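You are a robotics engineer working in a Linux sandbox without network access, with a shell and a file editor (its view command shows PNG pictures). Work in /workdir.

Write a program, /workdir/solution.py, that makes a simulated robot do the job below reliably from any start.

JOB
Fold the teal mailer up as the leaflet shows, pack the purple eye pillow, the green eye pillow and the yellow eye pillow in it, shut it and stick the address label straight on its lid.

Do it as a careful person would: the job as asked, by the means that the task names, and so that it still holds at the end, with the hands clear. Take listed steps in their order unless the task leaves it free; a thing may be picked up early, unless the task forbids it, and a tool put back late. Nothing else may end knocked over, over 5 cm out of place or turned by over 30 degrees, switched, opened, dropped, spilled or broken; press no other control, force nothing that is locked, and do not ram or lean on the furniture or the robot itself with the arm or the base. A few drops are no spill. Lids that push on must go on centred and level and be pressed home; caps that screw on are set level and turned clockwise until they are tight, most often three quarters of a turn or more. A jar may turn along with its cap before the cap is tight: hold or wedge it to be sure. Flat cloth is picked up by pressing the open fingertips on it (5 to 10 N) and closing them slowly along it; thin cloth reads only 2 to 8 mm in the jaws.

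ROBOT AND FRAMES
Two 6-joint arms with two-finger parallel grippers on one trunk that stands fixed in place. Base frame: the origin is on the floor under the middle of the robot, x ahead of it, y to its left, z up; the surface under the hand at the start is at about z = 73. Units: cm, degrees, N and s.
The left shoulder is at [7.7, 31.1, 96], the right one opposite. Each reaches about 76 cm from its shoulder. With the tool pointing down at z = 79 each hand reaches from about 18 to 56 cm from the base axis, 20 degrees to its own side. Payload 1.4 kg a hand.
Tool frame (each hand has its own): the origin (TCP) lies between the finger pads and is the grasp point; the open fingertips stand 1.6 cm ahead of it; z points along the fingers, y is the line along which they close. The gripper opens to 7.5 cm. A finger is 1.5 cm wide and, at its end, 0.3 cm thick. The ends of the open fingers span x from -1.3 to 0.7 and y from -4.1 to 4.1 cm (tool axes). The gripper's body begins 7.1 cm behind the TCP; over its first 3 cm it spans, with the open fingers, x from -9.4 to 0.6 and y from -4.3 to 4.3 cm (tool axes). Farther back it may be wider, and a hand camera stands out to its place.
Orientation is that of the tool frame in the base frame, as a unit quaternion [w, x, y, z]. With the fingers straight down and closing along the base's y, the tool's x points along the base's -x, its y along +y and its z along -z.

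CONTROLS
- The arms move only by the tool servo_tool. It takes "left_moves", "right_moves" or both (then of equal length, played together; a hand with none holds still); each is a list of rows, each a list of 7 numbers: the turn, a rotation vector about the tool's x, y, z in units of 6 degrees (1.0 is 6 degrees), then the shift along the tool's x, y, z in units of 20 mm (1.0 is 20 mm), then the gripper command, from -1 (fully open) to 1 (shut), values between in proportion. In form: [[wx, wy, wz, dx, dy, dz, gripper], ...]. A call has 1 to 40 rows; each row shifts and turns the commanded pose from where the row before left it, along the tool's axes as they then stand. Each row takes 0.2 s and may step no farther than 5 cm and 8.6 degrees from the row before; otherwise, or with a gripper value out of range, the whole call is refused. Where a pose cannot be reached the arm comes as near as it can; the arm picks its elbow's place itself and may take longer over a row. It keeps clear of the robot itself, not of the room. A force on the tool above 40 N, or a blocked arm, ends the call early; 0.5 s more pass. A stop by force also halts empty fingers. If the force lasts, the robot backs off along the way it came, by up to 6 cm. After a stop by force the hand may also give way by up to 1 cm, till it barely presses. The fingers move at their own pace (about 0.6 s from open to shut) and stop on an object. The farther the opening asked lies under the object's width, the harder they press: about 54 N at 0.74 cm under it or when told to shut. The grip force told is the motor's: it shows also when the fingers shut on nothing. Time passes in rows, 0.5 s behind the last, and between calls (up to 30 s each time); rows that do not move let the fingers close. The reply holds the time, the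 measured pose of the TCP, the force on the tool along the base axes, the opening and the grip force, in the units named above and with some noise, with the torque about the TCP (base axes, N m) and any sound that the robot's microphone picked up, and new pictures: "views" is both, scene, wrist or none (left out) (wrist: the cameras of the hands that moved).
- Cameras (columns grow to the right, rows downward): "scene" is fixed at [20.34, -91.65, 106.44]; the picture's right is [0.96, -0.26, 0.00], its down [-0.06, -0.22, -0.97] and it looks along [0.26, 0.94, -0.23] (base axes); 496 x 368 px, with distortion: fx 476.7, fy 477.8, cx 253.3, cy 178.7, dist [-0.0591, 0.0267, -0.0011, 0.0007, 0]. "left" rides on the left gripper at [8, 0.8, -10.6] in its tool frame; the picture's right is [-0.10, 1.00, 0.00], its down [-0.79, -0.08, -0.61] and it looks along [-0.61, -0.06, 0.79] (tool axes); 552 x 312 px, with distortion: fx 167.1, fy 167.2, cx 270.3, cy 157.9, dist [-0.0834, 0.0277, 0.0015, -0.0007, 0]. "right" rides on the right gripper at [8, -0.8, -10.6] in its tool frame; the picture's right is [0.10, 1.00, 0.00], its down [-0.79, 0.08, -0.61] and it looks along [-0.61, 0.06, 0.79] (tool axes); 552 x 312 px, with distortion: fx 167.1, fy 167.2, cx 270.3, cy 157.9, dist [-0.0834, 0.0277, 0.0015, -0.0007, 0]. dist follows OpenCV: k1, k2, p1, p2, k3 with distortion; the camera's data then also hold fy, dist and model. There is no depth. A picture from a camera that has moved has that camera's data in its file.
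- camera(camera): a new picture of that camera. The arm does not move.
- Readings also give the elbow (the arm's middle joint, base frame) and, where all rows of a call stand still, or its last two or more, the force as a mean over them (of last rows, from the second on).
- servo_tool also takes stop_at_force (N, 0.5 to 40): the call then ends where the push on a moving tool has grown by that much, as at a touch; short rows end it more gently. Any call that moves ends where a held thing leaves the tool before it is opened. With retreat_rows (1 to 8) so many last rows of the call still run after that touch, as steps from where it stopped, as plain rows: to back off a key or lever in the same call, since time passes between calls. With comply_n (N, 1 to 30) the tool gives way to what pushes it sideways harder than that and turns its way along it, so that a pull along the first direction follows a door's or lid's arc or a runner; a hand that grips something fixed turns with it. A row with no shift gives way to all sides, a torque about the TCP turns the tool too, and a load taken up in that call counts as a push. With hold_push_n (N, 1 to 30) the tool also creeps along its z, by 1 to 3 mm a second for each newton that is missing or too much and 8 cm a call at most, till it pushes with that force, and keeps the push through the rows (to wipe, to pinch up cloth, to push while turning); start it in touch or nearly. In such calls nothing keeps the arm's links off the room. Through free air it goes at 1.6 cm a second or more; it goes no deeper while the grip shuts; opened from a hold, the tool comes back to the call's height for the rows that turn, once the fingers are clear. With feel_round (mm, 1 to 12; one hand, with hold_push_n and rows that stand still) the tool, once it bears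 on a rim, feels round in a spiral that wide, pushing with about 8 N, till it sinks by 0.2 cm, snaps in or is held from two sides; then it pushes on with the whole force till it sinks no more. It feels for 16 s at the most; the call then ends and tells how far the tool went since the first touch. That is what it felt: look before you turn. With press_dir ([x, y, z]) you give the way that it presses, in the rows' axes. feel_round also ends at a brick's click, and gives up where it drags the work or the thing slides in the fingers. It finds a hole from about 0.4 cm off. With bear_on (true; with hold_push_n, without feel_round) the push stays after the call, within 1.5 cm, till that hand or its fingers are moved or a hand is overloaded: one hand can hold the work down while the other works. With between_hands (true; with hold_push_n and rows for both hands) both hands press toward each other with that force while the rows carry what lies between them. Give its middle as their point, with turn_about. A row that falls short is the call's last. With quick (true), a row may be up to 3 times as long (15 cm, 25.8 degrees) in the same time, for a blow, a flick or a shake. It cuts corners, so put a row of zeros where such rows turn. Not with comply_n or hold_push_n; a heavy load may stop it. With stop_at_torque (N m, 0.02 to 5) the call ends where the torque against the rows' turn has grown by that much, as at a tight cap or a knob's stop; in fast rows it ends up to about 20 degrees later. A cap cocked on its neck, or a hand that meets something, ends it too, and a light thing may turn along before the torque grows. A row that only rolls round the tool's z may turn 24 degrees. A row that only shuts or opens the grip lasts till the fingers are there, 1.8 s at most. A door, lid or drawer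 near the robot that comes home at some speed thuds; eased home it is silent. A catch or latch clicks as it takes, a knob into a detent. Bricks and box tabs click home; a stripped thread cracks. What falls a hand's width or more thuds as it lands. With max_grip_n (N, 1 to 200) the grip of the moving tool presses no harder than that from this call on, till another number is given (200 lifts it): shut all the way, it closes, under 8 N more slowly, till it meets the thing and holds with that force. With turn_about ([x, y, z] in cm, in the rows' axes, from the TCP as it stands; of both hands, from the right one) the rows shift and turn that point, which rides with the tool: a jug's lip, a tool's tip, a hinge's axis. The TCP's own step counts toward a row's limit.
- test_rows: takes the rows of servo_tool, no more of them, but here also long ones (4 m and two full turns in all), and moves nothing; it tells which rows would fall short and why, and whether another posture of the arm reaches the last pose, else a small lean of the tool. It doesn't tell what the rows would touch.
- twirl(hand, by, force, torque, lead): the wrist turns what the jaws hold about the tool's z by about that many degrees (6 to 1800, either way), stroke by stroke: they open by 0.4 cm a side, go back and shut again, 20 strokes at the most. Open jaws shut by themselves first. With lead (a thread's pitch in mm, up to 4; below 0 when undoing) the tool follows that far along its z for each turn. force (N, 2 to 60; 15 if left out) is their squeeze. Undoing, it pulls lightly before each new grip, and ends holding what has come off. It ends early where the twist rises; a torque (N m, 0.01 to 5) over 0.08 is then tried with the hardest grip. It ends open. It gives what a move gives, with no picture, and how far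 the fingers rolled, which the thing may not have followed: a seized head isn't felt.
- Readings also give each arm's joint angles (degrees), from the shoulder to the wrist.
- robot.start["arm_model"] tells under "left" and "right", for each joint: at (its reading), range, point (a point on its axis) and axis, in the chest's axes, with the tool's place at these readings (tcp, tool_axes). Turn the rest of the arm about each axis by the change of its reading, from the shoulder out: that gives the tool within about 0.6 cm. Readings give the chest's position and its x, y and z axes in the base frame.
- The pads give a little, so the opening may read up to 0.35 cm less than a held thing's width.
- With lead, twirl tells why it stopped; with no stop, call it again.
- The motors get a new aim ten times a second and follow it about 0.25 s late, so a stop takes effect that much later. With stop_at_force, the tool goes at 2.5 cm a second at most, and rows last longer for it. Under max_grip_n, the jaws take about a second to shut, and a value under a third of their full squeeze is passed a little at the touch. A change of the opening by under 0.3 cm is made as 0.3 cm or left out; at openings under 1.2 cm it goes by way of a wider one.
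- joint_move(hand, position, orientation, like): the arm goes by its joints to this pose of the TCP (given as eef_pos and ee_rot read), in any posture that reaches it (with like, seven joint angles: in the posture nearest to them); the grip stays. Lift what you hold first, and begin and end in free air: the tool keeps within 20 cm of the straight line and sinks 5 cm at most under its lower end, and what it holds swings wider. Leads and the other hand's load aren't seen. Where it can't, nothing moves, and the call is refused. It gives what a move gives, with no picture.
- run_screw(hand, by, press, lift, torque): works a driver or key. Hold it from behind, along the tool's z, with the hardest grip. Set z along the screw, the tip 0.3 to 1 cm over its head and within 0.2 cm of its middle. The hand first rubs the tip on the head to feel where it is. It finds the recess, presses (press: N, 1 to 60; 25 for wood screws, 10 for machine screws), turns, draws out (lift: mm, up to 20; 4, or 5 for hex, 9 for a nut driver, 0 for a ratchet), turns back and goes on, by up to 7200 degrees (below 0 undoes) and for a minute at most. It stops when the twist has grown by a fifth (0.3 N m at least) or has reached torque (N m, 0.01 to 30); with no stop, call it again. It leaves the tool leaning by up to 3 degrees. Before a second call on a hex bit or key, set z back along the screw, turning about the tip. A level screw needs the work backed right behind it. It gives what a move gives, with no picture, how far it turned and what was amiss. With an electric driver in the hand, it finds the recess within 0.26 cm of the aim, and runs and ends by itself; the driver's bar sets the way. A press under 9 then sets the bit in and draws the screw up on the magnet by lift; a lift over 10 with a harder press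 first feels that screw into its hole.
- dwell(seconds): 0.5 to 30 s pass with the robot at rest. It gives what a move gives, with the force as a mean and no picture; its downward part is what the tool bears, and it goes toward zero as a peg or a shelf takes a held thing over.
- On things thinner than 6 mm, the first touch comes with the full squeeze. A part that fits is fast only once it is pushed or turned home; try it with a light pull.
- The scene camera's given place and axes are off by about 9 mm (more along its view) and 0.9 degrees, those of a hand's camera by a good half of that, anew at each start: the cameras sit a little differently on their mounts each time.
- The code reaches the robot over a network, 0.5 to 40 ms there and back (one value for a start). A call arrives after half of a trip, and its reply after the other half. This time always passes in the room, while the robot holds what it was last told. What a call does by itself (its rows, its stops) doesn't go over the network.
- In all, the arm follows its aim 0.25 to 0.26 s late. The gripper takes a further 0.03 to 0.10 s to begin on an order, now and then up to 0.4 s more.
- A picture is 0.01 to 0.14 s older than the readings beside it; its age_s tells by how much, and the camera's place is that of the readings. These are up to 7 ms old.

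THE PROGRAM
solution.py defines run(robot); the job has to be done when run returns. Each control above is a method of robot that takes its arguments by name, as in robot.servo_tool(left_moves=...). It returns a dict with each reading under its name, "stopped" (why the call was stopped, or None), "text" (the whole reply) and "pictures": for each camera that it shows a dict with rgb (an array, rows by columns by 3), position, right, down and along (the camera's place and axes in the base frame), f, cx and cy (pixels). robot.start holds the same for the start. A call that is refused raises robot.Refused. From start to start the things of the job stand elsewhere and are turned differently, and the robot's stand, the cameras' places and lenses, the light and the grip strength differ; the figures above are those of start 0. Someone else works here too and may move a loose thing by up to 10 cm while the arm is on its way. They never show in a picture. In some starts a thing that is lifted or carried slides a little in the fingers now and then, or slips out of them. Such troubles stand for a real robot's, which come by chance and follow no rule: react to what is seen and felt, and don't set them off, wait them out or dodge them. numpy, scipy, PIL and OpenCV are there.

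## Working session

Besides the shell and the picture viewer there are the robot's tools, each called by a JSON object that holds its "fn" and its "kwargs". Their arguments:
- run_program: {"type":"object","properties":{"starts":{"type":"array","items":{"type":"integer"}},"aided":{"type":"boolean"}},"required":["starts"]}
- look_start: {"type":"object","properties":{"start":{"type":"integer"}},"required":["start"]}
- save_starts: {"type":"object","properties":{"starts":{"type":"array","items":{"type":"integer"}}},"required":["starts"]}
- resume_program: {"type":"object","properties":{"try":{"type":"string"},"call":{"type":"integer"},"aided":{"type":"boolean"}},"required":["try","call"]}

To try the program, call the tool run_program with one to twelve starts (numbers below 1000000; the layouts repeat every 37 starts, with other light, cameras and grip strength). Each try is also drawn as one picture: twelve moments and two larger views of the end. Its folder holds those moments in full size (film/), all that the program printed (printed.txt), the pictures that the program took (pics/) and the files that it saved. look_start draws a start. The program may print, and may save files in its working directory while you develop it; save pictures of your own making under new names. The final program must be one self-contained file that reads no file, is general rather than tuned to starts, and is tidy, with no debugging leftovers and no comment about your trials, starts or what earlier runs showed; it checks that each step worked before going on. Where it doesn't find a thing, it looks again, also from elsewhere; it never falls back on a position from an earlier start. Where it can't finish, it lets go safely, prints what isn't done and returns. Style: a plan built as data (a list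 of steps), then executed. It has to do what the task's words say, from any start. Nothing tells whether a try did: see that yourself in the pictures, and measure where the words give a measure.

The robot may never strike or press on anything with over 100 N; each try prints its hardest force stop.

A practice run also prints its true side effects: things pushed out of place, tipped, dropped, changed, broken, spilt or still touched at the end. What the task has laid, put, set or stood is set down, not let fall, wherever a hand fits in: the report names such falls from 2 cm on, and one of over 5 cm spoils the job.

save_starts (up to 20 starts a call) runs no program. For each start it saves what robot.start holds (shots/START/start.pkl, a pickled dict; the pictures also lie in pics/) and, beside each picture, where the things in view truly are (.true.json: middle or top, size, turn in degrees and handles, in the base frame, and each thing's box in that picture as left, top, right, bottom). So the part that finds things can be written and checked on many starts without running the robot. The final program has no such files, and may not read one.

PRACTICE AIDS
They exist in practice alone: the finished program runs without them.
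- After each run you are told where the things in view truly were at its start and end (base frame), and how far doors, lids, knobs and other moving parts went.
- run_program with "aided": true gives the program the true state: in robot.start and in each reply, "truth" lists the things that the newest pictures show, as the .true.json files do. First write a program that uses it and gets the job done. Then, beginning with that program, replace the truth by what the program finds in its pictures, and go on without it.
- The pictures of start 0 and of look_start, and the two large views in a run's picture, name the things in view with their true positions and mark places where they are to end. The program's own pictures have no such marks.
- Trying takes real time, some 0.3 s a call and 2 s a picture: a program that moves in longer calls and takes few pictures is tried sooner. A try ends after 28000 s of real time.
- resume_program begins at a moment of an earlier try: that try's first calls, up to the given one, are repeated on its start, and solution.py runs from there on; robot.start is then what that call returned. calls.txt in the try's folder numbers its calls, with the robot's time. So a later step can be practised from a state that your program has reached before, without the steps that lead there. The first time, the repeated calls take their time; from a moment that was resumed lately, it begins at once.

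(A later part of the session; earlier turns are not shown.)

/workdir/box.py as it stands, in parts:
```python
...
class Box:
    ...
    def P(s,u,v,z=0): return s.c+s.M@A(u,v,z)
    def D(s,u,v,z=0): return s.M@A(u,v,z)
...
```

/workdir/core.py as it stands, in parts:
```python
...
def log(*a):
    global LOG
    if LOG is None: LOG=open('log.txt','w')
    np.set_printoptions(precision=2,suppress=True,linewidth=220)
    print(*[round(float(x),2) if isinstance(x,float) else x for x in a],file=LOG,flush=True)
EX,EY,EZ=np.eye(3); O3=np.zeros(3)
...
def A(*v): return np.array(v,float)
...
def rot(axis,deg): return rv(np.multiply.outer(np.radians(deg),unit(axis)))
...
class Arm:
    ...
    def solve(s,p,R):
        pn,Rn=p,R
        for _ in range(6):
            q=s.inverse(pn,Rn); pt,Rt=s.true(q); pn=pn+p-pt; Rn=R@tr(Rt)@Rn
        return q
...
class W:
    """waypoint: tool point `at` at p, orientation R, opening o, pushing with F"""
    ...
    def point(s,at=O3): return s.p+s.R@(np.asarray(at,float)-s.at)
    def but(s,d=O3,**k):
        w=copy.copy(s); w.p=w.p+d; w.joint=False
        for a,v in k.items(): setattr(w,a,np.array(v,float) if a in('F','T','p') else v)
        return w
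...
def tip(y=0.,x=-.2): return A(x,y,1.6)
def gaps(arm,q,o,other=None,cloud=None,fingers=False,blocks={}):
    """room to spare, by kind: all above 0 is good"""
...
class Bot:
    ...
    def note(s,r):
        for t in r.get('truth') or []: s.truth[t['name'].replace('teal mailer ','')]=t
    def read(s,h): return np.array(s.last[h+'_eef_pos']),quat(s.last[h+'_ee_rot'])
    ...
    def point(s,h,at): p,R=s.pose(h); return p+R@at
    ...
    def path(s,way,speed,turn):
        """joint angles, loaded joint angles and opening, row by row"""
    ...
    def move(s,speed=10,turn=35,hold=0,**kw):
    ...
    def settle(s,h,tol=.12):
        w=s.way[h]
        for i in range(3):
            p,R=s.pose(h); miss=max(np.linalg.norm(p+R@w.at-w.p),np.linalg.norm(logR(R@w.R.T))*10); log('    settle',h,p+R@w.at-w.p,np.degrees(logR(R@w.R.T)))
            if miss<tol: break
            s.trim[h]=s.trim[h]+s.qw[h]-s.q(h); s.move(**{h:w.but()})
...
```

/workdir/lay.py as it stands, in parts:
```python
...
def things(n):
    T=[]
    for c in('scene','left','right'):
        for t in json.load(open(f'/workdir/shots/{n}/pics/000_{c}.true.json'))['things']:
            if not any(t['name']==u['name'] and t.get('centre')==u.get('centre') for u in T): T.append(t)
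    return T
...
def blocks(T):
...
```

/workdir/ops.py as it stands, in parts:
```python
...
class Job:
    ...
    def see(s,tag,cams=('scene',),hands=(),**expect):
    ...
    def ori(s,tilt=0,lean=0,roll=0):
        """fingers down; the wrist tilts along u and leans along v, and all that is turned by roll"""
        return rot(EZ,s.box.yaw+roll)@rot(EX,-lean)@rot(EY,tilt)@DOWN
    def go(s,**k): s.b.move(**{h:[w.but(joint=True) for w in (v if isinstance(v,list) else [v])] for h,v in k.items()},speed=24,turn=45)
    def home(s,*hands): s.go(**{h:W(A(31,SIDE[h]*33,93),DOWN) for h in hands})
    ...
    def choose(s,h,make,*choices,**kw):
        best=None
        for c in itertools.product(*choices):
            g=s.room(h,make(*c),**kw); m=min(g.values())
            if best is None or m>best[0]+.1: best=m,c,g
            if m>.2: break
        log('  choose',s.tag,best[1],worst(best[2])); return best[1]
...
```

```bash
cd /workdir; cat ops.py
```

```text
import itertools
from flat import *
from lay import blocks
from box import *
N={'left':'L','right':'R'}
DOWN=np.diag([-1.,1,-1])
def ramp(x,*pairs): return np.interp(x,pairs[::2],pairs[1::2])
def crease(a,length,rest=0): return length/21*.5*np.clip(a-rest,0,.33*a+10.7)
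def hover(w,up):
    """above w, with the fingers nearer to plumb"""
    z=w.R[:,2]; ax=cross(z,-EZ); return w.but(d=up*EZ,R=rv(ax*.4)@w.R,F=O3,T=O3,card=None)
class Job:
    def __init__(s,robot):
        s.b=b=Bot(robot); s.mock=b.mock; s.tag=''; s.seen=''
        if s.mock: b.watch=s.watch
        if 'box' not in b.mem:
            cal30(b); m=b.truth['teal mailer']; b.mem['box']=Box(m['centre'],m['yaw']+90)
            b.mem['blocks']=blocks(robot.start['truth'])
        s.box=b.mem['box']; s.blocks=b.mem['blocks']
    def watch(s,h,Q,w):
        b=s.b; o=OTHER[h]
        if w.card: s.box.a.update(w.card); Q=Q[-1:]
        t=worst(gaps(b.arm[h],Q,w.o,b.arm[o].balls(b.qw[o],b.way[o].o),s.standing(),w.joint,s.blocks))
        if t and t!=s.seen: print(s.tag,h,w.p.round(),{k:round(v) for k,v in (w.card or {}).items()},t)
        s.seen=t
    def see(s,tag,cams=('scene',),hands=(),**expect):
        s.box.a.update(expect); s.tag=tag
        if s.mock: return
        s.b.state(tag,cams,hands); t=s.b.truth
        if 'teal mailer' in t:
            m=t['teal mailer']; s.box.c[:2]=m['centre'][:2]; s.box.yaw=m['yaw']+90
        for n,k in TRUE.items():
            if k in t: s.box.a[n]=t[k]['now']
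        s.b.save()
    def ori(s,tilt=0,lean=0,roll=0):
        """fingers down; the wrist tilts along u and leans along v, and all that is turned by roll"""
        return rot(EZ,s.box.yaw+roll)@rot(EX,-lean)@rot(EY,tilt)@DOWN
    def go(s,**k): s.b.move(**{h:[w.but(joint=True) for w in (v if isinstance(v,list) else [v])] for h,v in k.items()},speed=24,turn=45)
    def home(s,*hands): s.go(**{h:W(A(31,SIDE[h]*33,93),DOWN) for h in hands})
    def lift(s,h,d):
        s.b.move(**{h:[s.b.way[h].but(F=O3,T=O3),s.b.way[h].but(d=d,F=O3,T=O3)]},speed=14)
    def pin(s,h,u,v,R,o=0,F=20):
        w=W(s.box.P(u,v,.3),R,o,tip()); s.go(**{h:w.but(d=12*EZ)})
        s.b.move(**{h:[w.but(d=1.2*EZ),w.but(d=.6*EZ),w,w.but(F=-F*EZ)]},speed=15)
    def prise(s,h,Hf,outf,length,R0,turns=(45,),hold=3):
        """raise a flat panel: one finger on the crease, the other on the edge"""
        b=s.b; o=min(7.5,length+1.3); x=-.2+.7*np.clip(-R0[2,0]*8,-1,1); R0=s.box.M.T@R0
        for attempt in range(3):
            H=s.box.P(*Hf); out=s.box.D(*outf); axis=cross(out,EZ); R=rot(axis,-np.degrees(.3/o))@s.box.M@R0; k=np.sign(R[:,1]@out); B=lambda o:tip(-k*(o/2+.15),x)
            w=W(H-out*(o-length-.6+.15)+.1*EZ,R,o,B(o))
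            if not attempt: s.go(**{h:w.but(d=12*EZ)})
            b.move(**{h:[w.but(d=2*EZ),w.but(d=1*EZ)]},speed=15); b.settle(h,.2)
            b.move(**{h:[w,w.but(F=-13*EZ,T=-axis*.3)]},speed=4,hold=1); p=H-out*.15+.1*EZ
            for n,turn in enumerate(turns):
                b.move(**{h:W(p,R,0,B(length-.1),-13*EZ,-axis*.3*(n==0))},hold=8,max_grip_n=8)
                got=length-.2 if s.mock else b.last[h+'_opening']; p=b.point(h,B(got)); log('  pinch',got,length,p-H)
                if got<length-1.5: break
                if s.mock: b.r.o[h]=got
                b.move(**{h:W(p,rot(axis,14)@R,0,B(got),-14*EZ)},turn=20)
                if not s.mock and b.last[h+'_opening']<got-.8: log('  slipped'); break
                b.move(**{h:W(p,rot(axis,turn)@R,0,B(got),-14*EZ)},turn=20); b.wait(hold)
                if not s.mock and b.last[h+'_opening']<got-1.5: log('  slipped'); break
                p=p-out*.3; b.move(**{h:W(p,b.way[h].R,7.5,B(7.5),-4*EZ)},hold=1,max_grip_n=200)
                b.move(**{h:[W(p,R,7.5,B(7.5),-4*EZ)]+[W(p,R,7.5,B(7.5),-12*EZ)]*(n<len(turns)-1)})
            else: s.lift(h,6*EZ); s.see('prised'); return
            b.move(**{h:b.way[h].but(d=2*EZ,F=O3,T=O3)}); b.move(**{h:w.but(d=4*EZ)},max_grip_n=200); s.see('again')
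        raise RuntimeError('no prise')
    def room(s,h,ws,other=None,card=True):
        b=s.b; arm=b.arm[h]; g={}; keep=dict(s.box.a); o=OTHER[h]
        ob=b.arm[o].balls(b.arm[o].solve(other.point(),other.R),other.o) if other else None
        for w in ws:
            s.box.a.update(w.card or {})
            for k,v in gaps(arm,arm.solve(w.point(),w.R),w.o,ob,s.standing() if card else None,False,s.blocks).items(): g[k]=min(g.get(k,9),v)
        s.box.a.update(keep); return g
    def standing(s): return {n:c for n,c in s.box.cloud().items() if c[:,2].max()>74}
    def choose(s,h,make,*choices,**kw):
        best=None
        for c in itertools.product(*choices):
            g=s.room(h,make(*c),**kw); m=min(g.values())
            if best is None or m>best[0]+.1: best=m,c,g
            if m>.2: break
        log('  choose',s.tag,best[1],worst(best[2])); return best[1]
    def touch(s,h,w):
        """how far under the point w the table is felt"""
        b=s.b; b.move(**{h:[w.but(d=1.3*EZ),w.but(d=.3*EZ),w.but(F=-3*EZ)]},speed=10,hold=1); d=(b.point(h,w.at)-w.p)[2]; log('  touch',d); return d*EZ
    def handle(s,h):
        """take the raised inner wall by its faces"""
        b=s.b; k=SIDE[h]; out=s.box.D(0,k); s.tag='handle'
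        def make(up,tilt,u):
            w=W(s.box.P(u,k*17.9,.15)+3*(out*cosd(up)+EZ*sind(up)),s.ori(tilt,k*(90-up)),3.6,tip()); return [w.but(d=4*out),w]
        a,w=make(*s.choose(h,make,(45,55),(-15,-25,0,-35,12,25),(0,-4.5,4.5),card=False)); s.go(**{h:a.but(d=9*EZ)})
        b.move(**{h:[a,w]}); b.move(**{h:w.but(o=0)},hold=3,max_grip_n=200); s.see('handle',hands=[h])
    def shift(s,h,x,y):
        b=s.b; w=b.way[h]; r=rot(EZ,-s.box.yaw); t=A(x,y,73)
        b.move(**{h:w.but(p=t+r@(w.p-s.box.c),R=r@w.R)},speed=5,turn=12); s.box.c[:]=t; s.box.yaw=0; s.see('moved',hands=[h])
    def let_go(s,h):
        b=s.b; k=SIDE[h]; out=s.box.D(0,k); w=b.way[h].but(o=3.6,F=O3)
        b.move(**{h:w},hold=1); b.move(**{h:[w.but(d=4*out),w.but(d=4*out+9*EZ)]})
    def lid_at(s,a,rest=0,o=None,out=0,du=None):
        D=s.box.D; e=D(cosd(a),0,sind(a)); n=lambda a:D(sind(a),0,-cosd(a)); r=ramp(a,8,12,25,9,100,9,135,9.8); o=(.7 if a<60 else 2.5) if o is None else o
        z=D(ramp(a,10,-.2,40,-.25,70,-.3,90,-.3,115,-.12,145,-.1) if du is None else du,1,ramp(a,10,.4,25,.3,60,.25,90,.3,115,.35,145,.42))
        return W(s.box.P(6.65,ramp(a,8,10.5,25,8.6,70,8.6,100,8.9),.15)+r*e+.3*n(a)+out*unit(z),frame(-z,y=n(a-ramp(a,90,0,115,15))),o,tip(o/2+.15),-n(a)*crease(a,21,rest)/r,card={'back':a})
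    def side_pin(s,h,u,tilt=-12):
        k=SIDE[h]; w=W(s.box.P(u,k*9.2,.3),s.ori(tilt,k*50),0,tip()); s.go(**{h:w.but(d=12*EZ)})
        s.b.move(**{h:[w.but(d=1.2*EZ),w.but(d=.6*EZ),w,w.but(F=-20*EZ)]},speed=15)
    def fold_back(s):
        b=s.b; P=s.box.P; s.tag='back'; s.side_pin('right',-3.5)
        w=s.lid_at(3,o=3).but(p=P(19,16.7,.4),F=O3,card=None); s.go(left=w.but(d=10*EZ))
        b.move(left=[w,w.but(p=P(19,11,.4))],speed=6)
        b.move(left=s.lid_at(8),hold=3)
        b.move(left=[s.lid_at(a) for a in(16,25,35,45,55)],speed=6)
        b.move(left=[s.lid_at(a) for a in range(66,147,10)],speed=8); s.see('over',('scene',),HANDS)
        b.move(left=[s.lid_at(x,rest=70) for x in (115,100,85,70)],speed=8); s.off_lid(68); s.lift('right',12*EZ); s.see('back',back=69)
    def round_lid(s,a):
        """open fingers on either side of the lid, and clear of its wing"""
        w=s.lid_at(a,180,0,du=0); w=w.but(o=6,at=tip(1.1),card=None); return [w.but(d=s.box.D(0,8,2.4)),w]
    def off_lid(s,a): far,w=s.round_lid(a); s.b.move(left=w,hold=1); s.b.move(left=far)
    def on_lid(s,a): far,w=s.round_lid(a); s.go(left=far); s.b.move(left=w)
    def carry(s,x,y):
        b=s.b; s.tag='carry'; s.on_lid(80); w=s.lid_at(81,180,0,du=0); b.move(left=w.but(o=2.5,at=tip(.9))); b.move(left=w,hold=2,max_grip_n=200); s.lift('right',12*EZ); s.see('held',hands=['left']); s.shift('left',x,y); s.off_lid(80); s.see('set')
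    def wall_at(s,a,rest=0,F=0,out=0):
        """shut fingers behind the lid, later behind the back wall itself"""
        D=s.box.D; r=ramp(a,80,10,90,9.5,102,8,115,5.3); n=D(sind(a),0,-cosd(a))
        return W(s.box.P(6.65,ramp(a,80,9,102,8)+out,.15)+r*D(cosd(a),0,sind(a))+.45*n,s.ori(ramp(a,80,62,115,40,140,20),ramp(a,60,12,75,5,115,-15,140,-10),ramp(a,80,75,140,62)),0,tip(),-n*(F+crease(a,21,rest)/r),card={'back':a})
    def behind(s,a):
        w=s.wall_at(a,180).but(card=None); far=s.wall_at(a,180,out=8).but(card=None); return [far,w]
    def press_back(s):
        b=s.b; s.tag='press'; s.pin('right',-5.2,-14.8,s.ori(5,-35),F=22); way=s.behind(59); s.go(left=way[0])
        b.move(left=way[1:]+[s.wall_at(a,72) for a in range(70,141,10)],speed=8); s.see('140',('scene','left'),HANDS)
        for a,F in((148,5),(152,11),(156,16)): b.move(left=s.wall_at(a,0,F),speed=4); s.see(str(a),('scene','left'),hands=['left'])
        b.move(left=[s.wall_at(a,90) for a in range(145,75,-13)]+s.behind(72)[::-1],speed=9); s.see('pressed',back=80)
    def tap(s):
        b=s.b; s.tag='tap'; s.on_lid(73); b.move(left=[s.lid_at(a,75,6,du=0) for a in(88,100,85)]); s.off_lid(79); s.see('tapped',back=80)
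    def tab_at(s,a,o=0,out=0,toe=30):
        Ra=s.box.M@rot(EY,a); e=-Ra[:,0]; d=Ra@A(0,cosd(toe),sind(toe)); psi=ramp(a,0,0,20,12,45,25,70,33)
        return W(s.box.P(-6.65,10.5+out,.15)+3.6*e+2.2*d,frame(-(d*cosd(psi)+e*sind(psi)),y=Ra@A(0,sind(toe),-cosd(toe))),o,tip(),Ra[:,2]*crease(a,21)/3.4*(o==0),card={'front':a})
    def front(s):
        b=s.b; P=s.box.P; s.tag='front'
        s.prise('left',(-9.5,10.5),(0,1),6.02,s.ori(0),(40,),2); s.box.a['fearL']=13
        s.go(left=s.tab_at(0,2.2,5).but(d=7*EZ)); s.pin('right',0.5,-6,s.ori(-22,-25),F=24)
        b.move(left=[s.tab_at(0,2.2,5),s.tab_at(0,2.2)]); b.move(left=s.tab_at(0),hold=4,max_grip_n=15); s.see('tab',hands=HANDS)
        b.move(left=[s.tab_at(a) for a in range(10,71,10)],speed=5); b.wait(3); s.see('raised',hands=HANDS)
        b.move(left=[s.tab_at(35).but(F=O3)]); b.move(left=[s.tab_at(35,3),s.tab_at(35,3,5).but(d=1.5*EZ)],max_grip_n=200); s.see('let go')
        b.move(left=hover(b.way['left'],9),speed=14); s.box.a.update(front=33)
    def clamp(s,h,v):
        """stand on the base behind the front wall and shut: the wall comes upright between the fingers"""
        b=s.b; k=SIDE[h]; s.tag='clamp'
        def at(o,F=14,u=-6.1): return W(s.box.P(u,k*v,.3),s.ori(-20,-k*2*(o<1),-k*90),o,tip(k*o/2),-F*EZ)
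        w=at(7.5,0,-5.9); s.go(**{h:w.but(d=12*EZ)}); b.move(**{h:[w.but(d=4.5*EZ),w.but(d=1*EZ),w,w.but(F=-14*EZ)]},speed=14)
        b.move(**{h:[at(o) for o in np.linspace(6.8,1.9,8)]+[at(0,20,-6.65)]},hold=4,max_grip_n=200); s.accept(h); s.see('clamped',hands=[h],front=86)
    def ear_at(s,h,j,e,rest=0,r=4.3,z=3.3):
        k=SIDE[h]; n=('bear' if j>0 else 'fear')+N[h]; R,t=s.box.frames(**{n:e})[n]
        ori=s.ori(ramp(e,-20,8,10,0,60,-25,100,-35,150,-42),k*ramp(e,0,50,100,32,165,22),k*ramp(e,20,0,60,15)) if j>0 else s.ori(ramp(e,100,0,150,10),k*ramp(e,100,20,150,30),k*30)
        return W(t+R@A(j*(6.65+z),k*(10.5+r),ramp(e,-26,-1.7,0,-1.15,60,-.7)),ori,0,tip(),R[:,2]*crease(e,6,rest)/r,card={n:e})
    def ear(s,h,j):
        b=s.b; s.tag='ear'; n=('bear' if j>0 else 'fear')+N[h]; k=SIDE[h]; top=165 if j>0 else 152
        w=s.ear_at(h,j,-26).but(card=None,F=O3); far=w.but(d=s.box.D(0,k*4.5,1.5) if j>0 else 5*EZ); s.go(**{h:hover(far,7 if j>0 else 3)})
        b.move(**{h:[far,w]+[s.ear_at(h,j,e) for e in np.linspace(-10,top,13)]},speed=7); s.see('ear over',hands=[h])
        s.lift(h,s.box.D(-j*1.5,0,7)); s.see('ear',**{n:88})
    def accept(s,h): b=s.b; w=b.way[h]; d=b.point(h,w.at)-w.p; b.move(**{h:w.but(d=d*A(1,1,0))})
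    def pitched(s,w,a):
        c=s.box.P(6.65,0); r=rot(s.box.D(0,1),a); return w.but(p=c+r@(w.p-c),R=r@w.R,F=-1.5*EZ)
    def roll_at(s,h,a,B,d,lean,o=None,u=1.5):
        """the inner finger on the inner wall, d from its crease; with no opening given, the outer finger bears the outer wall"""
        k=SIDE[h]; e=lambda a:A(cosd(a),sind(a)); t=ramp(B,0,0,40,9,100,16,150,25,180,70); g=a+B; n=e(g+90)
        arm=6.53*e(a)+.68*e(a+t)+d*e(g); p=A(10.8,.15)+arm-.33*n; F=n*crease(a,13)/max(arm@e(g),8)
        if a>80: F=A(ramp(g,140,-1.5,180,-2,255,-1),min(n[1]*(crease(B-t,13)/d+.7),-.5))
        if o is None: o=max((.15-(p-A(10.8,.15))@e(a-90))/(e(-lean)@e(a-90))-.15,.9)
        return W(s.box.P(u,k*p[0],p[1]),s.ori(ramp(g,205,-33,255,-42),k*lean),o,tip(-k*(o/2+.15)),s.box.D(0,k*F[0],F[1]),card={'outer'+N[h]:a,'top'+N[h]:t,'inner'+N[h]:B-t})
    def tipped(s,h,a):
        """the holding hand's pose with the far side of the box raised by a degrees"""
        w=s.b.way[h]; k=SIDE[h]; c=s.box.P(0,k*10.8); r=rot(s.box.D(-k,0),a); return w.but(p=c+r@(w.p-c),R=r@w.R,F=-3*EZ)
    def roll(s,h,scoop=False):
        b=s.b; P=s.box.P; k=SIDE[h]; s.tag='roll'; at=lambda *a:s.roll_at(h,*a); C=('scene',); g=OTHER[h]; held=b.way[g]
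        w=W(P(0,k*25.7,.8),s.ori(-33,k*(50 if scoop else 36)),0,tip()); s.go(**{h:hover(w,9)})
        if scoop: b.move(**{g:[held.but(F=-3*EZ),s.tipped(g,7)]},turn=15)
        b.move(**{h:[w,w.but(p=P(0,k*22.6,.8))]}); s.see('under',hands=HANDS)
        b.move(**{g:[held.but(F=-3*EZ),held],h:[at(10,12,4.8,48,0),at(14,14,4.8,50,0)]},turn=15)
        b.move(**{h:[at(25,19,4.8,50,0),at(40,24,4.8,50,0),at(54,31,4.8,50,4),at(70,45,4.8,50,7.5)]},speed=8); s.see('up',C,hands=[h])
        b.move(**{h:[at(84,62,4.8,50),at(91,85,4.8,36)]},speed=5); s.see('level',C,hands=[h])
        b.move(**{h:[at(91,115,4.8,20)]},speed=5); s.see('205',C,hands=[h])
        b.move(**{h:[at(91,145,4.6,8)]},speed=5); s.see('235',C,hands=[h])
        s.latch(h)
    def latch(s,h):
        b=s.b; P=s.box.P; k=SIDE[h]; C=('scene',); n=b.clicks; at=lambda o,z:W(P(1.9,k*11,z),s.ori(-44),o,tip(k*o/2))
        b.move(**{h:[at(2.6,3.2),at(1.7,3.5),at(0,3.8).but(p=P(1.9,k*10.5,3.8))]},hold=4,max_grip_n=35,speed=2); s.see('shut',C,hands=[h])
        w=W(P(-4.3,k*10.46,7.2),s.ori(-47),1.3,A(.6,0,-7.1)); b.move(**{h:[b.way[h].but(o=1.3)]},hold=1); b.move(**{h:w},speed=4); s.see('eased',C,hands=[h]); w=w.but(o=0,F=-20*EZ)
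        for i in range(3):
            if b.clicks>n or s.mock: break
            b.move(**{h:[w.but(o=b.way[h].o)]},hold=1); b.move(**{h:w.but(o=1.3)},hold=2); s.see('eased',C,hands=[h])
            if b.clicks==n: b.move(**{h:w},hold=4); s.see('shut',C,hands=[h])
        b.move(**{h:w.but(d=.8*EZ,o=b.way[h].o,F=O3)}); b.move(**{h:w.but(d=.8*EZ,o=2.5,F=O3)},hold=2,max_grip_n=200); s.see('open',C,hands=[h])
    def hold_wall(s,h):
        b=s.b; w=W(s.box.P(1.5,SIDE[h]*10.46,1.0),s.ori(-38),2.5,tip()); b.move(**{h:[w.but(d=1*EZ),w]}); b.move(**{h:w.but(o=0,F=-8*EZ)},hold=3,max_grip_n=200); s.see('held',hands=[h])
    def both_ears(s,h,a):
        """pinch the tips of both ears and draw them down to the base: that holds both walls upright"""
        b=s.b; k=SIDE[h]; s.tag='ears'
        def at(a,o=0,F=0,dv=0): return W(s.box.on('bear'+N[h],7.85,k*15.6,back=a,**{'bear'+N[h]:90})+s.box.D(0,k*dv),s.ori(ramp(a,70,-52,91,-40)),o,tip(),-F*EZ,card={'back':a})
        w=at(a,5,dv=.5); s.go(**{h:w.but(d=s.box.D(-2,0,9))}); b.move(**{h:[w.but(d=s.box.D(-1,0,4)),w]}); b.settle(h,.2); s.see('round',('scene',h),[h])
        b.move(**{h:at(a,1.3)},hold=2); b.move(**{h:at(a)},hold=6,max_grip_n=8); s.see('pinched',hands=[h])
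        for x in np.linspace(a,91,4)[1:]: b.move(**{h:at(x,F=4)},speed=3,hold=1); s.see('drawn',hands=[h])
        b.move(**{h:at(91,F=18).but(d=-.4*EZ)},speed=3,hold=1); s.see('down',hands=[h])
        b.move(**{h:b.way[h].but()},hold=3,max_grip_n=200); s.see('tight',('scene',h),[h],back=91)
    def wing_back(s,h):
        """the wing that was raised for the finger is pushed flat again, out of the side wall's way"""
        b=s.b; k=SIDE[h]; n='wing'+N[h]; s.tag='wing'
        def at(a): return W(s.box.on(n,20,k*13.7,.6,**{n:a}),s.ori(-40,k*25),0,tip(x=-.9),card={n:a})
        w=at(48).but(card=None); s.go(**{h:w.but(d=s.box.D(-2,k*2,2))}); b.move(**{h:[w,at(10),at(-15),at(-45)]},speed=6); s.see('wing over',hands=[h]); b.move(**{h:[at(0),w.but(d=s.box.D(-1,k*2))]}); s.see('wing',**{n:0})
```

```bash
cd /workdir; cat box.py flat.py ex.py mock.py lay.py solution.py crop.py lg.sh cam.py; ls runs | tail -5; ls runs/066_start30 runs/066_start30/pics | head -60
```

```text
from core import *
T=.15
def mirror(half): return half+[(u,-v) for u,v in half[::-1]]
def make():
    P={'base':(None,None,None,mirror([(-6.65,10.8),(6.65,10.8)])),
       'front':('base',(-6.65,0),(-1,0),mirror([(-6.65,10.5),(-13.12,10.5)])),
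       'back':('base',(6.65,0),(1,0),mirror([(6.65,10.5),(13.16,10.5)])),
       'lid':('back',(13.16,0),(1,0),mirror([(13.16,9.7),(26.1,9.7)])),
       'tuck':('lid',(26.1,0),(1,0),mirror([(26.1,9.3),(30.3,9.1),(31.28,8.67),(31.88,7.6)]))}
    for s,n in((1,'L'),(-1,'R')):
        m=lambda pts,k=1:[(k*u,s*v) for u,v in pts]
        ear=[(6.9,10.5),(6.9,16.1),(7.3,16.52),(11.3,16.52),(12.78,14.1),(12.92,10.5)]
        P['fear'+n]=('front',(0,s*10.5),(0,s),m(ear,-1)); P['bear'+n]=('back',(0,s*10.5),(0,s),m(ear))
        P['outer'+n]=('base',(0,s*10.8),(0,s),m([(-6.8,10.8),(-6.8,17.33),(6.8,17.33),(6.8,10.8)]))
        P['top'+n]=('outer'+n,(0,s*17.33),(0,s),m([(-6.8,17.33),(-6.8,18.01),(6.8,18.01),(6.8,17.33)]))
        P['inner'+n]=('top'+n,(0,s*18.01),(0,s),m([(-6.43,18.01),(-6.18,24.27),(6.18,24.27),(6.43,18.01)]))
        P['wing'+n]=('lid',(0,s*9.7),(0,s),m([(13.3,9.7),(14.3,11.88),(16.5,13.82),(18.7,15.04),(23.3,15.04),(25.2,9.7)]))
    return P
PANELS=make()
TRUE={'front':'front wall','back':'back wall','lid':'lid','tuck':'tuck flap'}
for n,w in(('L','left'),('R','right')): TRUE.update({'fear'+n:w+' front ear','bear'+n:w+' back ear','outer'+n:w+' outer wall','top'+n:w+' wall top','inner'+n:w+' inner wall','wing'+n:w+' lid wing'})
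class Box:
    def __init__(s,c,yaw): s.c=np.array([c[0],c[1],73.]); s.yaw=yaw; s.a={n:0. for n in PANELS}
    @property
    def M(s): return rot(EZ,s.yaw)
    def P(s,u,v,z=0): return s.c+s.M@A(u,v,z)
    def D(s,u,v,z=0): return s.M@A(u,v,z)
    def frames(s,**over):
        """for each panel (R,t): flat (u,v,height over the card's middle) to the base frame"""
        a={**s.a,**over}; F={}
        for n,(par,H,out,poly) in PANELS.items():
            if par is None: F[n]=(s.M,s.c+T*EZ); continue
            R,t=F[par]; r=rot(A(out[1],-out[0],0),a[n]); H=A(*H,0); F[n]=(R@r,t+R@(H-r@H))
        return F
    def on(s,n,u,v,w=0,**over): R,t=s.frames(**over)[n]; return t+R@A(u,v,w)
    def cloud(s,step=.7):
        out={}
        for n,(R,t) in s.frames().items():
            if n not in GRID:
                p=np.array(PANELS[n][3],np.float32); lo,hi=p.min(0),p.max(0)
                g=[(u,v) for u in np.linspace(lo[0],hi[0],int((hi[0]-lo[0])/step)+2) for v in np.linspace(lo[1],hi[1],int((hi[1]-lo[1])/step)+2) if cv2.pointPolygonTest(p,(float(u),float(v)),True)>-.1]
                GRID[n]=np.c_[np.array(g),np.zeros(len(g))]
            out[n]=t+GRID[n]@R.T
        return out
GRID={}
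from core import *
from fit import fitpose,samples
from tips import mount,findtips,tri
H=[(-13.12,1.0),(-13.12,10.4),None,(-12.92,10.7),(-12.78,14.1),(-11.3,16.5),(-7.3,16.5),None,(-6.43,18.1),(-6.18,24.27),(-4.9,24.27),None,(-2.2,24.27),(2.2,24.27),None,(4.9,24.27),(6.18,24.27),(6.43,18.1),None,(7.3,16.53),(11.3,16.53),(12.78,14.1),(12.86,12.2),None,(14.3,11.88),(16.5,13.82),(18.7,15.04),(23.3,15.04),(25.13,9.9),None,(26.2,9.3),(30.3,9.1),(31.28,8.67),(31.88,7.6),(31.88,0)]
P2,N2=samples(H)
def cal30(b):
    """dev only: the calibration of start 30"""
    X={'right':[-0.71,-0.36,1.01,-0.6,-1.63,2.61,-0.18,0,0,-0.82,0.11,0.08,0.14,0.01,-0.48,0.06,-0.67,-0.08,-0.35,0.27,-0.69,-0.88,-0.62,0.03],'left':[0.51,0.15,0.27,1.97,-1.32,-3.03,-0.11,0.05,-0.04,-0.33,-0.15,-0.02,1.31,-0.13,-0.51,0.22,-0.75,-0.06,-0.48,0.05,-0.49,-0.67,-0.21,0.1]}
    d=pickle.load(open('/workdir/shots/30/start.pkl','rb'))
    for h in HANDS:
        a=b.arm[h]; a.x=np.array(X[h]); a.x[:6]+=a.x[18:]*(A(30,40,95,40,90,0)-np.array(pickle.load(open("/workdir/shots/0/start.pkl","rb"))["arm_model"][h]["at"])[[0,1,3,4,5,6]])/57
        mp,mR=mount(d['pictures'][h],np.array(d[h+'_eef_pos']),quat(d[h+'_ee_rot']))
        t={'right':A(-.08,.14,2.5),'left':A(.55,.03,1.13)}[h]; b.mount[h]=(A(.6,0,1.55)-(t-mp)*7.95/7.74,mR); b.sync(h)
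def locate(b,h,c,M,use=True):
    if type(b.r).__name__=='Mock': return
    pic=b.look(h); p,R=b.pose(h); mp,mR=b.mount[h]
    Rc,pc,n,res=fitpose(pic,M.T@R@mR,M.T@(p+R@mp-c),P2,N2,(10,6,4,3))
    R2=M@Rc@mR.T; p2=c+M@pc-R2@mp; log('  locate',h,n,res,p2-p,np.degrees(logR(R2@R.T)))
    if use and n>40: a=b.arm[h]; a.dp=a.dp+p2-p; a.dR=R2@R.T@a.dR; b.rebase(h)
from core import *
from box import *
ST=pickle.load(open('/workdir/shots/30/start.pkl','rb')); ARM={h:Arm(ST,h) for h in HANDS}
POSES=[(34,0),(34,-8),(34,8),(31,0),(37,0)]
def score(h,ws,box=None,other=None,fingers=False,skip=()):
    g={}
    for w in ws:
        cloud=None
        if box is not None:
            if w.card: box.a.update(w.card)
            cloud={n:c for n,c in box.cloud().items() if c[:,2].max()>74 and n not in skip}
        a=ARM[h]; ob=None if other is None else ARM[OTHER[h]].balls(ARM[OTHER[h]].solve(other.point(),other.R),other.o or 0)
        for k,v in gaps(a,a.solve(w.point(),w.R),w.o or 0,ob,cloud,fingers).items(): g[k]=min(g.get(k,9),v)
    return g
def show(tag,gs): print(tag,' | '.join(worst(g) or 'ok' for g in gs))
"""Kinematic dry run of solution.py: reach and clearance only."""
import sys,json,pickle,runpy,os
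sys.path.insert(0,'/workdir')
from core import *
class Mock:
    class Refused(Exception): pass
    def __init__(s,n,last=None):
        s.start=pickle.load(open(f'/workdir/shots/{n}/start.pkl','rb')); s.arm={h:Arm(s.start,h) for h in HANDS}
        if last: s.start.update(last)
        s.start['truth']=sum([json.load(open(f'/workdir/shots/{n}/pics/000_{c}.true.json'))['things'] for c in('scene','left','right')],[])
        s.c={h:(np.array(s.start[h+'_eef_pos']),quat(s.start[h+'_ee_rot'])) for h in HANDS}; s.o={h:s.start[h+'_opening'] for h in HANDS}; s.t=0; s.n=0
    def reply(s):
        r=dict(stopped=None,text='',clock=round(s.t,1),truth=s.start['truth'],pictures=s.start['pictures'])
        for h,(p,R) in s.c.items():
            x=Rot.from_matrix(R).as_quat(); r.update({h+'_eef_pos':list(p),h+'_ee_rot':[x[3],*x[:3]],h+'_ft_force':[0,0,0],h+'_opening':s.o[h],h+'_grip_force':0})
        return r
    def camera(s,camera): return s.reply()
    def dwell(s,seconds): s.t+=seconds; return s.reply()
    def servo_tool(s,left_moves=None,right_moves=None,**k):
        s.n+=1
        for h,m in(('left',left_moves),('right',right_moves)):
            for w in np.array(m or []):
                p,R=s.c[h]; assert np.linalg.norm(w[3:6])*2<=5 and np.linalg.norm(w[:3])*6<=8.6
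                s.c[h]=(p+R@w[3:6]*2,R@rv(np.radians(w[:3]*6)));s.o[h]=(1-w[6])*3.75
        s.t+=.5+.2*len(left_moves or right_moves); return s.reply()
if __name__=='__main__':
    os.makedirs('/tmp/mock',exist_ok=True); os.chdir('/tmp/mock'); last=None
    if len(sys.argv)>2: 
        d=glob.glob('/workdir/runs/'+sys.argv[2]+'*')[0]; t=[float(l.split()[1]) for l in open(d+'/calls.txt') if l.split()[0]==sys.argv[3]][0]
        last=min(pickle.load(open(d+'/state2.pkl','rb')),key=lambda e:abs(e['last']['clock']-t))['last']
    m=Mock(int(sys.argv[1]),last)
    try: runpy.run_path('/workdir/solution.py')['run'](m)
    except RuntimeError as e: print(e); os.system('tail -2 log.txt')
    print('dry run:',m.n,'calls',round(m.t),'s')
import json,numpy as np,cv2
from core import *
from flat import H
def things(n):
    T=[]
    for c in('scene','left','right'):
        for t in json.load(open(f'/workdir/shots/{n}/pics/000_{c}.true.json'))['things']:
            if not any(t['name']==u['name'] and t.get('centre')==u.get('centre') for u in T): T.append(t)
    return T
if __name__=='__main__':
    s=2.4; tiles=[]
    for n in range(37):
        im=np.full((int(80*s),int(130*s),3),255,np.uint8); px=lambda p:np.int32(np.c_[(68-np.array(p)[:,1])*s,(88-np.array(p)[:,0])*s])
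        T=things(n); cv2.line(im,*map(tuple,px([[16.5,40],[16.5,-40]])),(0,0,0),2)
        for t in T:
            if 'size' not in t or 'centre' not in t: continue
            c=np.array(t['centre'][:2]); R=rot(EZ,t['yaw'])[:2,:2]
            if t['name']=='teal mailer':
                h=np.array([p for p in H if p]); h=np.r_[h,h[::-1]*[1,-1]]; cv2.fillPoly(im,[px(c+h@rot(EZ,t['yaw']+90)[:2,:2].T)],(170,170,0)); m=t
            else:
                q=np.array([[1,1],[1,-1],[-1,-1],[-1,1]])*np.array(t['size'][:2])/2
                cv2.fillPoly(im,[px(c+q@R.T)],{'eye pillow':(200,0,200),'address label':(0,0,255),'label feeder':(90,90,90)}.get(t['name'],(0,160,255)))
                if t['name']=='address label': cv2.polylines(im,[px(c+(np.array([[6,6],[6,-6],[-6,-6],[-6,6]])+[0,3.8])@R.T)],True,(0,0,0))
                if t['name']=='foam insert':
                    e=c[0]-16.5; cv2.line(im,*map(tuple,px([[e,68],[e,-62]])),(0,120,0),1); cv2.line(im,*map(tuple,px([[e+50,20],[e+50,-30]])),(0,120,0),1)
        cv2.putText(im,f"{n} {m['centre'][:2]} {m['yaw']+90:.0f}",(3,12),0,.42,(0,0,0)); cv2.rectangle(im,(0,0),im.shape[1::-1],(0,0,0)); tiles.append(im)
    tiles+=[tiles[0]*0]*5
    cv2.imwrite('v/a.png',np.vstack([np.hstack(tiles[i*6:i*6+6]) for i in range(7)]))
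def blocks(T):
    B={}
    for t in T:
        if t['name']=='eye pillow': B['pillow%d'%len(B)]=Block(t['centre'],t['yaw'],t['size'],0)
        if t['name']=='address label':
            B['label']=Block(t['centre'],t['yaw'],(6,9,.3)); B['feeder']=Block(A(*t['centre'][:2],76.75)+rot(EZ,t['yaw'])@A(0,3.8,0),t['yaw'],(12,12,7.5))
        if t['name']=='foam insert': B['foam']=Block(t['centre'],t['yaw'],t['size'])
    return B
import sys; sys.path.insert(0,'/workdir')
from ops import *
def run(robot):
    s=Job(robot); b=s.b; h='left'; k=1; P=s.box.P
    def show(tag):
        if s.mock: return
        b.look('scene'); t=b.truth; a=[t['left '+n]['now'] for n in('outer wall','wall top','inner wall')]; c=np.cumsum(a); w=b.way[h]
        log(tag,a,'tip v',10.8+6.53*cosd(c[0])+.68*cosd(c[1])+6.61*cosd(c[2]),'z',6.53*sind(c[0])+.68*sind(c[1])+6.61*sind(c[2])-.15,'err',b.point(h,w.at)-w.p,'push',b.push(h).round(),b.last[h+'_opening'],b.last[h+'_grip_force'])
    w=W(P(-4.3,k*10.46,7.0),s.ori(-47),1.7,A(.6,0,-7.1)); b.move(left=w,hold=1); show('on')
    for F in(15,28): b.move(left=w.but(F=-F*EZ),hold=3); show(F)
    w=w.but(F=-15*EZ,o=0); b.move(left=w.but(o=1.7))
    for g in(4,6,8,11,15,20,50):
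        if b.clicks: break
        b.move(left=w,hold=6,max_grip_n=g); show(('grip',g))
    if not b.clicks:
        b.move(left=w.but(F=-30*EZ),hold=3); show('30'); b.move(left=w.but(F=-30*EZ,o=1.3),hold=5); show('eased')
    b.move(left=w.but(F=O3,o=2,d=.8*EZ),hold=5); show('off')
import cv2,numpy as np,sys,glob
d=sorted(glob.glob('/workdir/runs/'+(sys.argv[1] if sys.argv[1]!='.' else '')+'*'))[-1]; fs=sorted(glob.glob(d+'/pics/*.png')); k=float(sys.argv[2]); cols=int(sys.argv[3]); T=[]
for n in sys.argv[4:]:
    f=fs[int(n)]; im=cv2.imread(f)
    if 'scene' in f: im=im[80:340,90:420]
    else: im=cv2.resize(im[:,78:474],(330,260),interpolation=cv2.INTER_AREA)
    im=cv2.resize(im,None,fx=k,fy=k,interpolation=cv2.INTER_CUBIC); cv2.putText(im,n,(5,18),0,.6,(0,255,255),2); T.append(im)
T+=[T[0]*0]*(-len(T)%cols); cv2.imwrite('/workdir/v/a.png',np.vstack([np.hstack(T[i:i+cols]) for i in range(0,len(T),cols)]))
#!/bin/bash
d=$(ls -d /workdir/runs/* | tail -1); tail -${1:-30} $d/log.txt | sed 's/ q \[.*//; s/  */ /g' | cut -c1-170; tail -1 $d/calls.txt
import numpy as np, cv2, json
def KD(c): return np.array([[c['f'],0,c['cx']],[0,c['fy'],c['cy']],[0,0,1.]]),np.array(c['dist'],float)
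def CR(c): return np.column_stack([c['right'],c['down'],c['along']])
def ray(c,px):
    K,D=KD(c); n=cv2.undistortPointsIter(np.array(px,float).reshape(-1,1,2),K,D,None,None,(3,50,1e-9)).reshape(-1,2)
    return np.c_[n,np.ones(len(n))]@CR(c).T
def onplane(c,px,z):
    d=ray(c,px);p=np.array(c['position']); return p+d*((z-p[2])/d[:,2])[:,None]
def proj(c,P,R=None,p=None):
    R=CR(c) if R is None else R; p=np.array(c['position']) if p is None else p
    X=(np.asarray(P,float)-p)@R; x=X[...,0]/X[...,2];y=X[...,1]/X[...,2];r=x*x+y*y;k1,k2,p1,p2,k3=c['dist']
    f=1+r*(k1+r*(k2+r*k3))
    return np.stack([c['f']*(x*f+2*p1*x*y+p2*(r+2*x*x))+c['cx'],c['fy']*(y*f+p1*(r+2*y*y)+2*p2*x*y)+c['cy']],-1)
def ortho(c,x0,x1,y0,y1,z=73.2,s=10,T=None):
    """top view: image up = +x, image left = +y"""
    X,Y=np.meshgrid(np.arange(x1,x0,-1/s),np.arange(y1,y0,-1/s),indexing='ij')
    P=np.stack([X,Y,np.full_like(X,z)],-1)
    if T is not None: P=P@T[1].T+T[0]
    uv=proj(c,P).astype(np.float32); uv[((P-np.array(c['position']))@np.array(c['along']))<1]=-9
    return cv2.remap(c['rgb'],uv[...,0],uv[...,1],cv2.INTER_CUBIC)
062_start30
063_start30
064_start30
065_start30
066_start30
runs/066_start30:
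calls.txt
film
film.png
log.txt
pics
printed.txt
rec.pkl
solution.py
state2.pkl

runs/066_start30/pics:
352_scene.json
352_scene.png
354_scene.json
354_scene.png
356_scene.json
356_scene.png
358_scene.json
358_scene.png
361_scene.json
361_scene.png
363_scene.json
363_scene.png
365_scene.json
365_scene.png
367_scene.json
367_scene.png
369_scene.json
369_scene.png
371_scene.json
371_scene.png
373_scene.json
373_scene.png
375_scene.json
375_scene.png
377_scene.json
377_scene.png
379_scene.json
379_scene.png
```

View /workdir/start0/pics/000_scene.png

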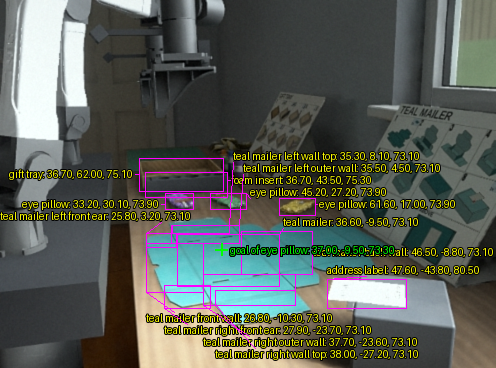

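```bash
cd /workdir; python3 - <<'E'
import json,pickle
from lay import things
for t in things(30):
    if 'mailer ' not in t['name']: print({k:v for k,v in t.items() if k!='box'})
print([ {k:v for k,v in t.items() if k!='box'} for t in things(30) if t['name'] in('teal mailer lid','teal mailer tuck flap','teal mailer left lid wing')])
E
ls runs/066_start30/film; cp runs/066_start30/film.png v/f.png; tail -5 runs/066_start30/calls.txt
```

```text
{'name': 'teal mailer', 'centre': [36.7, -0.6, 73.1], 'size': [21.6, 13.3, 0.3], 'yaw': -88.0, 'tilt': 0, 'foot_top_z': [73.0, 73.3]}
{'name': 'eye pillow', 'centre': [27.8, 32.5, 73.9], 'size': [5.4, 11.8, 1.8], 'yaw': 168.0, 'tilt': 0, 'foot_top_z': [73.0, 74.8]}
{'name': 'eye pillow', 'centre': [40.8, 34.3, 73.9], 'size': [5.4, 11.8, 1.8], 'yaw': -74.0, 'tilt': 0, 'foot_top_z': [73.0, 74.8]}
{'name': 'eye pillow', 'centre': [60.6, 27.5, 73.9], 'size': [5.4, 11.8, 1.8], 'yaw': 162.0, 'tilt': 0, 'foot_top_z': [73.0, 74.8]}
{'name': 'address label', 'centre': [46.6, -32.0, 80.5], 'size': [6.0, 9.0, 0.0], 'yaw': -115.0, 'tilt': 0, 'foot_top_z': [80.4, 80.6]}
{'name': 'foam insert', 'centre': [36.7, 53.5, 75.3], 'size': [5.6, 23.4, 4.6], 'yaw': -89.0, 'tilt': 0, 'foot_top_z': [73.0, 77.6]}
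{'name': 'gift tray', 'centre': [36.7, 72.0, 75.1], 'size': [25.3, 24.6, 4.2], 'yaw': -90.0, 'tilt': 0, 'foot_top_z': [73.0, 77.2]}
[]
00_376s.png
01_397s.png
02_398s.png
03_400s.png
04_405s.png
05_407s.png
06_411s.png
07_413s.png
08_417s.png
09_419s.png
10_424s.png
11_424s.png
318 418.7 s camera
319 420.6 s servo_tool
320 420.6 s camera
321 423.7 s servo_tool
322 423.7 s camera
```

```bash
cd /workdir; python3 crop.py . 2.2 1 -1
```

```text
(no output)
```

View /workdir/v/a.png

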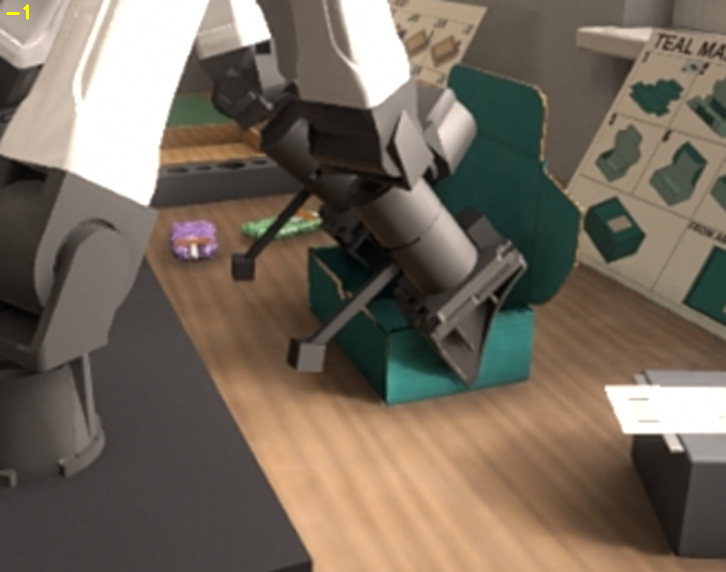

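```bash
cd /workdir; cat >> ops.py <<'E'
    def off_wall(s,h):
        b=s.b; w=b.way[h].but(o=2.5,F=O3); b.move(**{h:b.way[h].but(F=O3)}); b.move(**{h:w},hold=1,max_grip_n=200); b.move(**{h:w.but(d=s.box.D(-4,0,9))},speed=14)
    def pack(s,c,yaw,v):
        b=s.b; h='left'; s.tag='pack'; k=np.sign(v); R=s.ori(-22); at=tip(x=-.2)
        def make(flip): w=W(A(c[0],c[1],73.35),rot(EZ,yaw+90+flip-s.box.yaw)@R,7.5,at); return [w.but(d=11*EZ),w]
        keep=dict(s.blocks); [s.blocks.pop(n) for n in keep if n.startswith('pillow') and np.linalg.norm(keep[n].c[:2]-c[:2])<6]
        up,w=make(*s.choose(h,make,(0,180))); s.go(left=up); s.see('over',('left',)); b.move(left=[w.but(d=2*EZ),w]); b.settle(h,.2)
        b.move(left=w.but(o=0),hold=6,max_grip_n=12); s.see('gripped',('scene','left'),[h]); b.move(left=up.but(o=0),speed=14); s.see('lifted',('scene','left'),[h])
        if s.mock: b.r.o[h]=5.3
        put=W(s.box.P(.4,v,.75+.5*abs(k)),s.ori(-22,-k*11),0,at); over=put.but(d=s.box.D(0,-k*1.5,9))
        s.go(left=over); b.move(left=[put.but(d=s.box.D(0,-k*.6,3)),put],speed=8); s.see('in',('scene','left'),[h])
        b.move(left=put.but(o=6.3),hold=2); b.move(left=over.but(o=6.3),max_grip_n=200); s.see('packed',('left',),[h])
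        if not s.mock: log([(t['centre'],t['yaw'],t['tilt']) for t in b.pillows])
E
python3 - <<'E'
import re
s=open('/workdir/core.py').read()
s=s.replace("        for t in r.get('truth') or []: s.truth","        if r.get('truth'): s.pillows=[t for t in r['truth'] if t['name']=='eye pillow']\n        for t in r.get('truth') or []: s.truth")
open('/workdir/core.py','w').write(s)
E
cat > solution.py <<'E'
import sys; sys.path.insert(0,'/workdir')
from ops import *
def run(robot):
    s=Job(robot); b=s.b; s.see('start')
    if s.mock: s.box.c[:2]=41.1,-1.6; s.box.yaw=-2
    s.off_wall('left'); s.off_wall('right'); s.home('right'); s.see('free')
    for c,yaw,v in(((27.8,32.5),168,-6),((40.8,34.3),-74,6),((61.1,22.6),163,0)): s.pack(A(*c),yaw,v)
E
python3 mock.py 30 066 322
```

```text
pack left [41. 34. 84.] {} tuck:plate=-1.4 lid:finger=-0.1 wingL:finger=-0.1
lifted left [42.  3. 83.] {} tuck:plate=-0.2
pack left [61. 23. 84.] {} q3=-5.1 tuck:motor=-3.0 wingL:finger=-1.5 lid:finger=-1.5
over left [61. 23. 75.] {} q3=-5.1
lifted left [41. -2. 83.] {} q3=-3.7 tuck:motor=-2.9 lid:finger=-1.5 wingL:finger=-1.4
dry run: 36 calls 61 s
```

```bash
cd /workdir; python3 - <<'E'
from lay import *
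from ex import ARM
DOWN=np.diag([-1.,1,-1]); a=ARM['left']
for n in range(37):
    out=[]
    for t in things(n):
        if t['name']=='eye pillow':
            best=[]
            for lean in(0,10,20):
                m=-99
                for f in(0,180):
                  for tl in(-22,-35):
                    for sg in(-1,1):
                        R=rot(EZ,t['yaw']+90+f)@rot(EX,-sg*lean)@rot(EY,tl)@DOWN; w=W(A(*t['centre'][:2],73.4),R,7.5,tip())
                        m=max(m,min(gaps(a,a.solve(w.point(),R),7.5).values()))
                best.append(round(m,1))
            out.append(f"({t['centre'][0]:.0f},{t['centre'][1]:.0f},{t['yaw']%180:.0f})"+('' if best[0]>0 else str([float(x) for x in best])))
    print(n,*out)
E
```

```text
0 (33,30,8) (45,27,16) (62,17,131)
1 (28,29,62)[-3.0, -2.3, -1.6] (49,38,46) (66,41,167)[-5.1, -1.9, 5.2]
2 (31,36,31) (41,22,2) (56,19,133)
3 (26,18,16) (40,31,1) (56,21,9)
4 (33,31,166) (44,32,156) (59,31,99)
5 (30,38,156) (44,36,179) (60,21,86)
6 (43,34,20) (65,34,41) (60,18,54)
7 (28,37,146) (41,33,5) (58,38,15)
8 (52,29,63) (22,42,28)[-2.9, -1.3, -0.5] (38,41,138)
9 (31,27,9) (47,26,91) (63,20,173)[-5.1, 1.0, 5.6]
10 (32,34,117) (47,35,22) (62,37,7)[-5.1, 4.1, 5.6]
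11 (28,37,110)[-3.8, -3.8, -3.8] (39,34,174) (53,38,45)
12 (32,20,146) (50,23,165) (65,18,169)[-5.1, -5.1, 5.6]
13 (28,24,1) (57,20,16) (44,24,70)
14 (34,34,146) (57,37,136) (69,22,37)[-5.1, 3.0, 2.8]
15 (37,35,109) (51,31,0) (65,28,164)[-5.1, 2.7, 5.2]
16 (25,26,161) (39,28,29) (54,24,38)
17 (23,20,179)[-1.5, -0.1, 0.8] (34,23,170) (46,11,146)
18 (32,33,170) (44,34,174) (63,30,101)
19 (37,23,52) (47,37,168) (52,21,73)
20 (22,36,171)[-3.2, -2.0, -0.8] (35,36,149) (44,21,71)
21 (33,37,26) (48,39,1) (65,21,170)[-5.1, -5.1, 5.6]
22 (27,26,129)[-3.8, -3.2, -2.2] (45,31,122) (49,16,17)
23 (38,26,91) (63,25,35) (65,11,134)[-5.1, 0.6, 5.2]
24 (33,31,25) (50,23,3) (61,33,93)
25 (27,22,157) (38,18,17) (54,22,2)
26 (33,18,103)[-0.1, 0.2, 0.6] (46,15,22) (62,10,166)[-5.1, -5.1, 5.6]
27 (29,45,67)[-2.6, -2.0, -1.5] (58,33,24) (45,41,2)
28 (33,27,30) (45,30,28) (56,15,42)
29 (30,27,153) (42,24,10) (54,29,37)
30 (28,32,168) (41,34,106) (61,28,162)
31 (32,33,152) (43,38,5) (57,33,118)
32 (27,43,58)[-3.5, -1.9, -0.4] (42,41,176) (54,47,77)
33 (32,41,156) (44,46,35) (64,37,17)[-5.1, -1.1, 5.6]
34 (32,30,19) (44,33,17) (62,26,176)[-5.1, 4.5, 5.6]
35 (36,43,93) (44,32,0) (53,34,25)
36 (27,29,0) (39,28,23) (55,23,161)
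```

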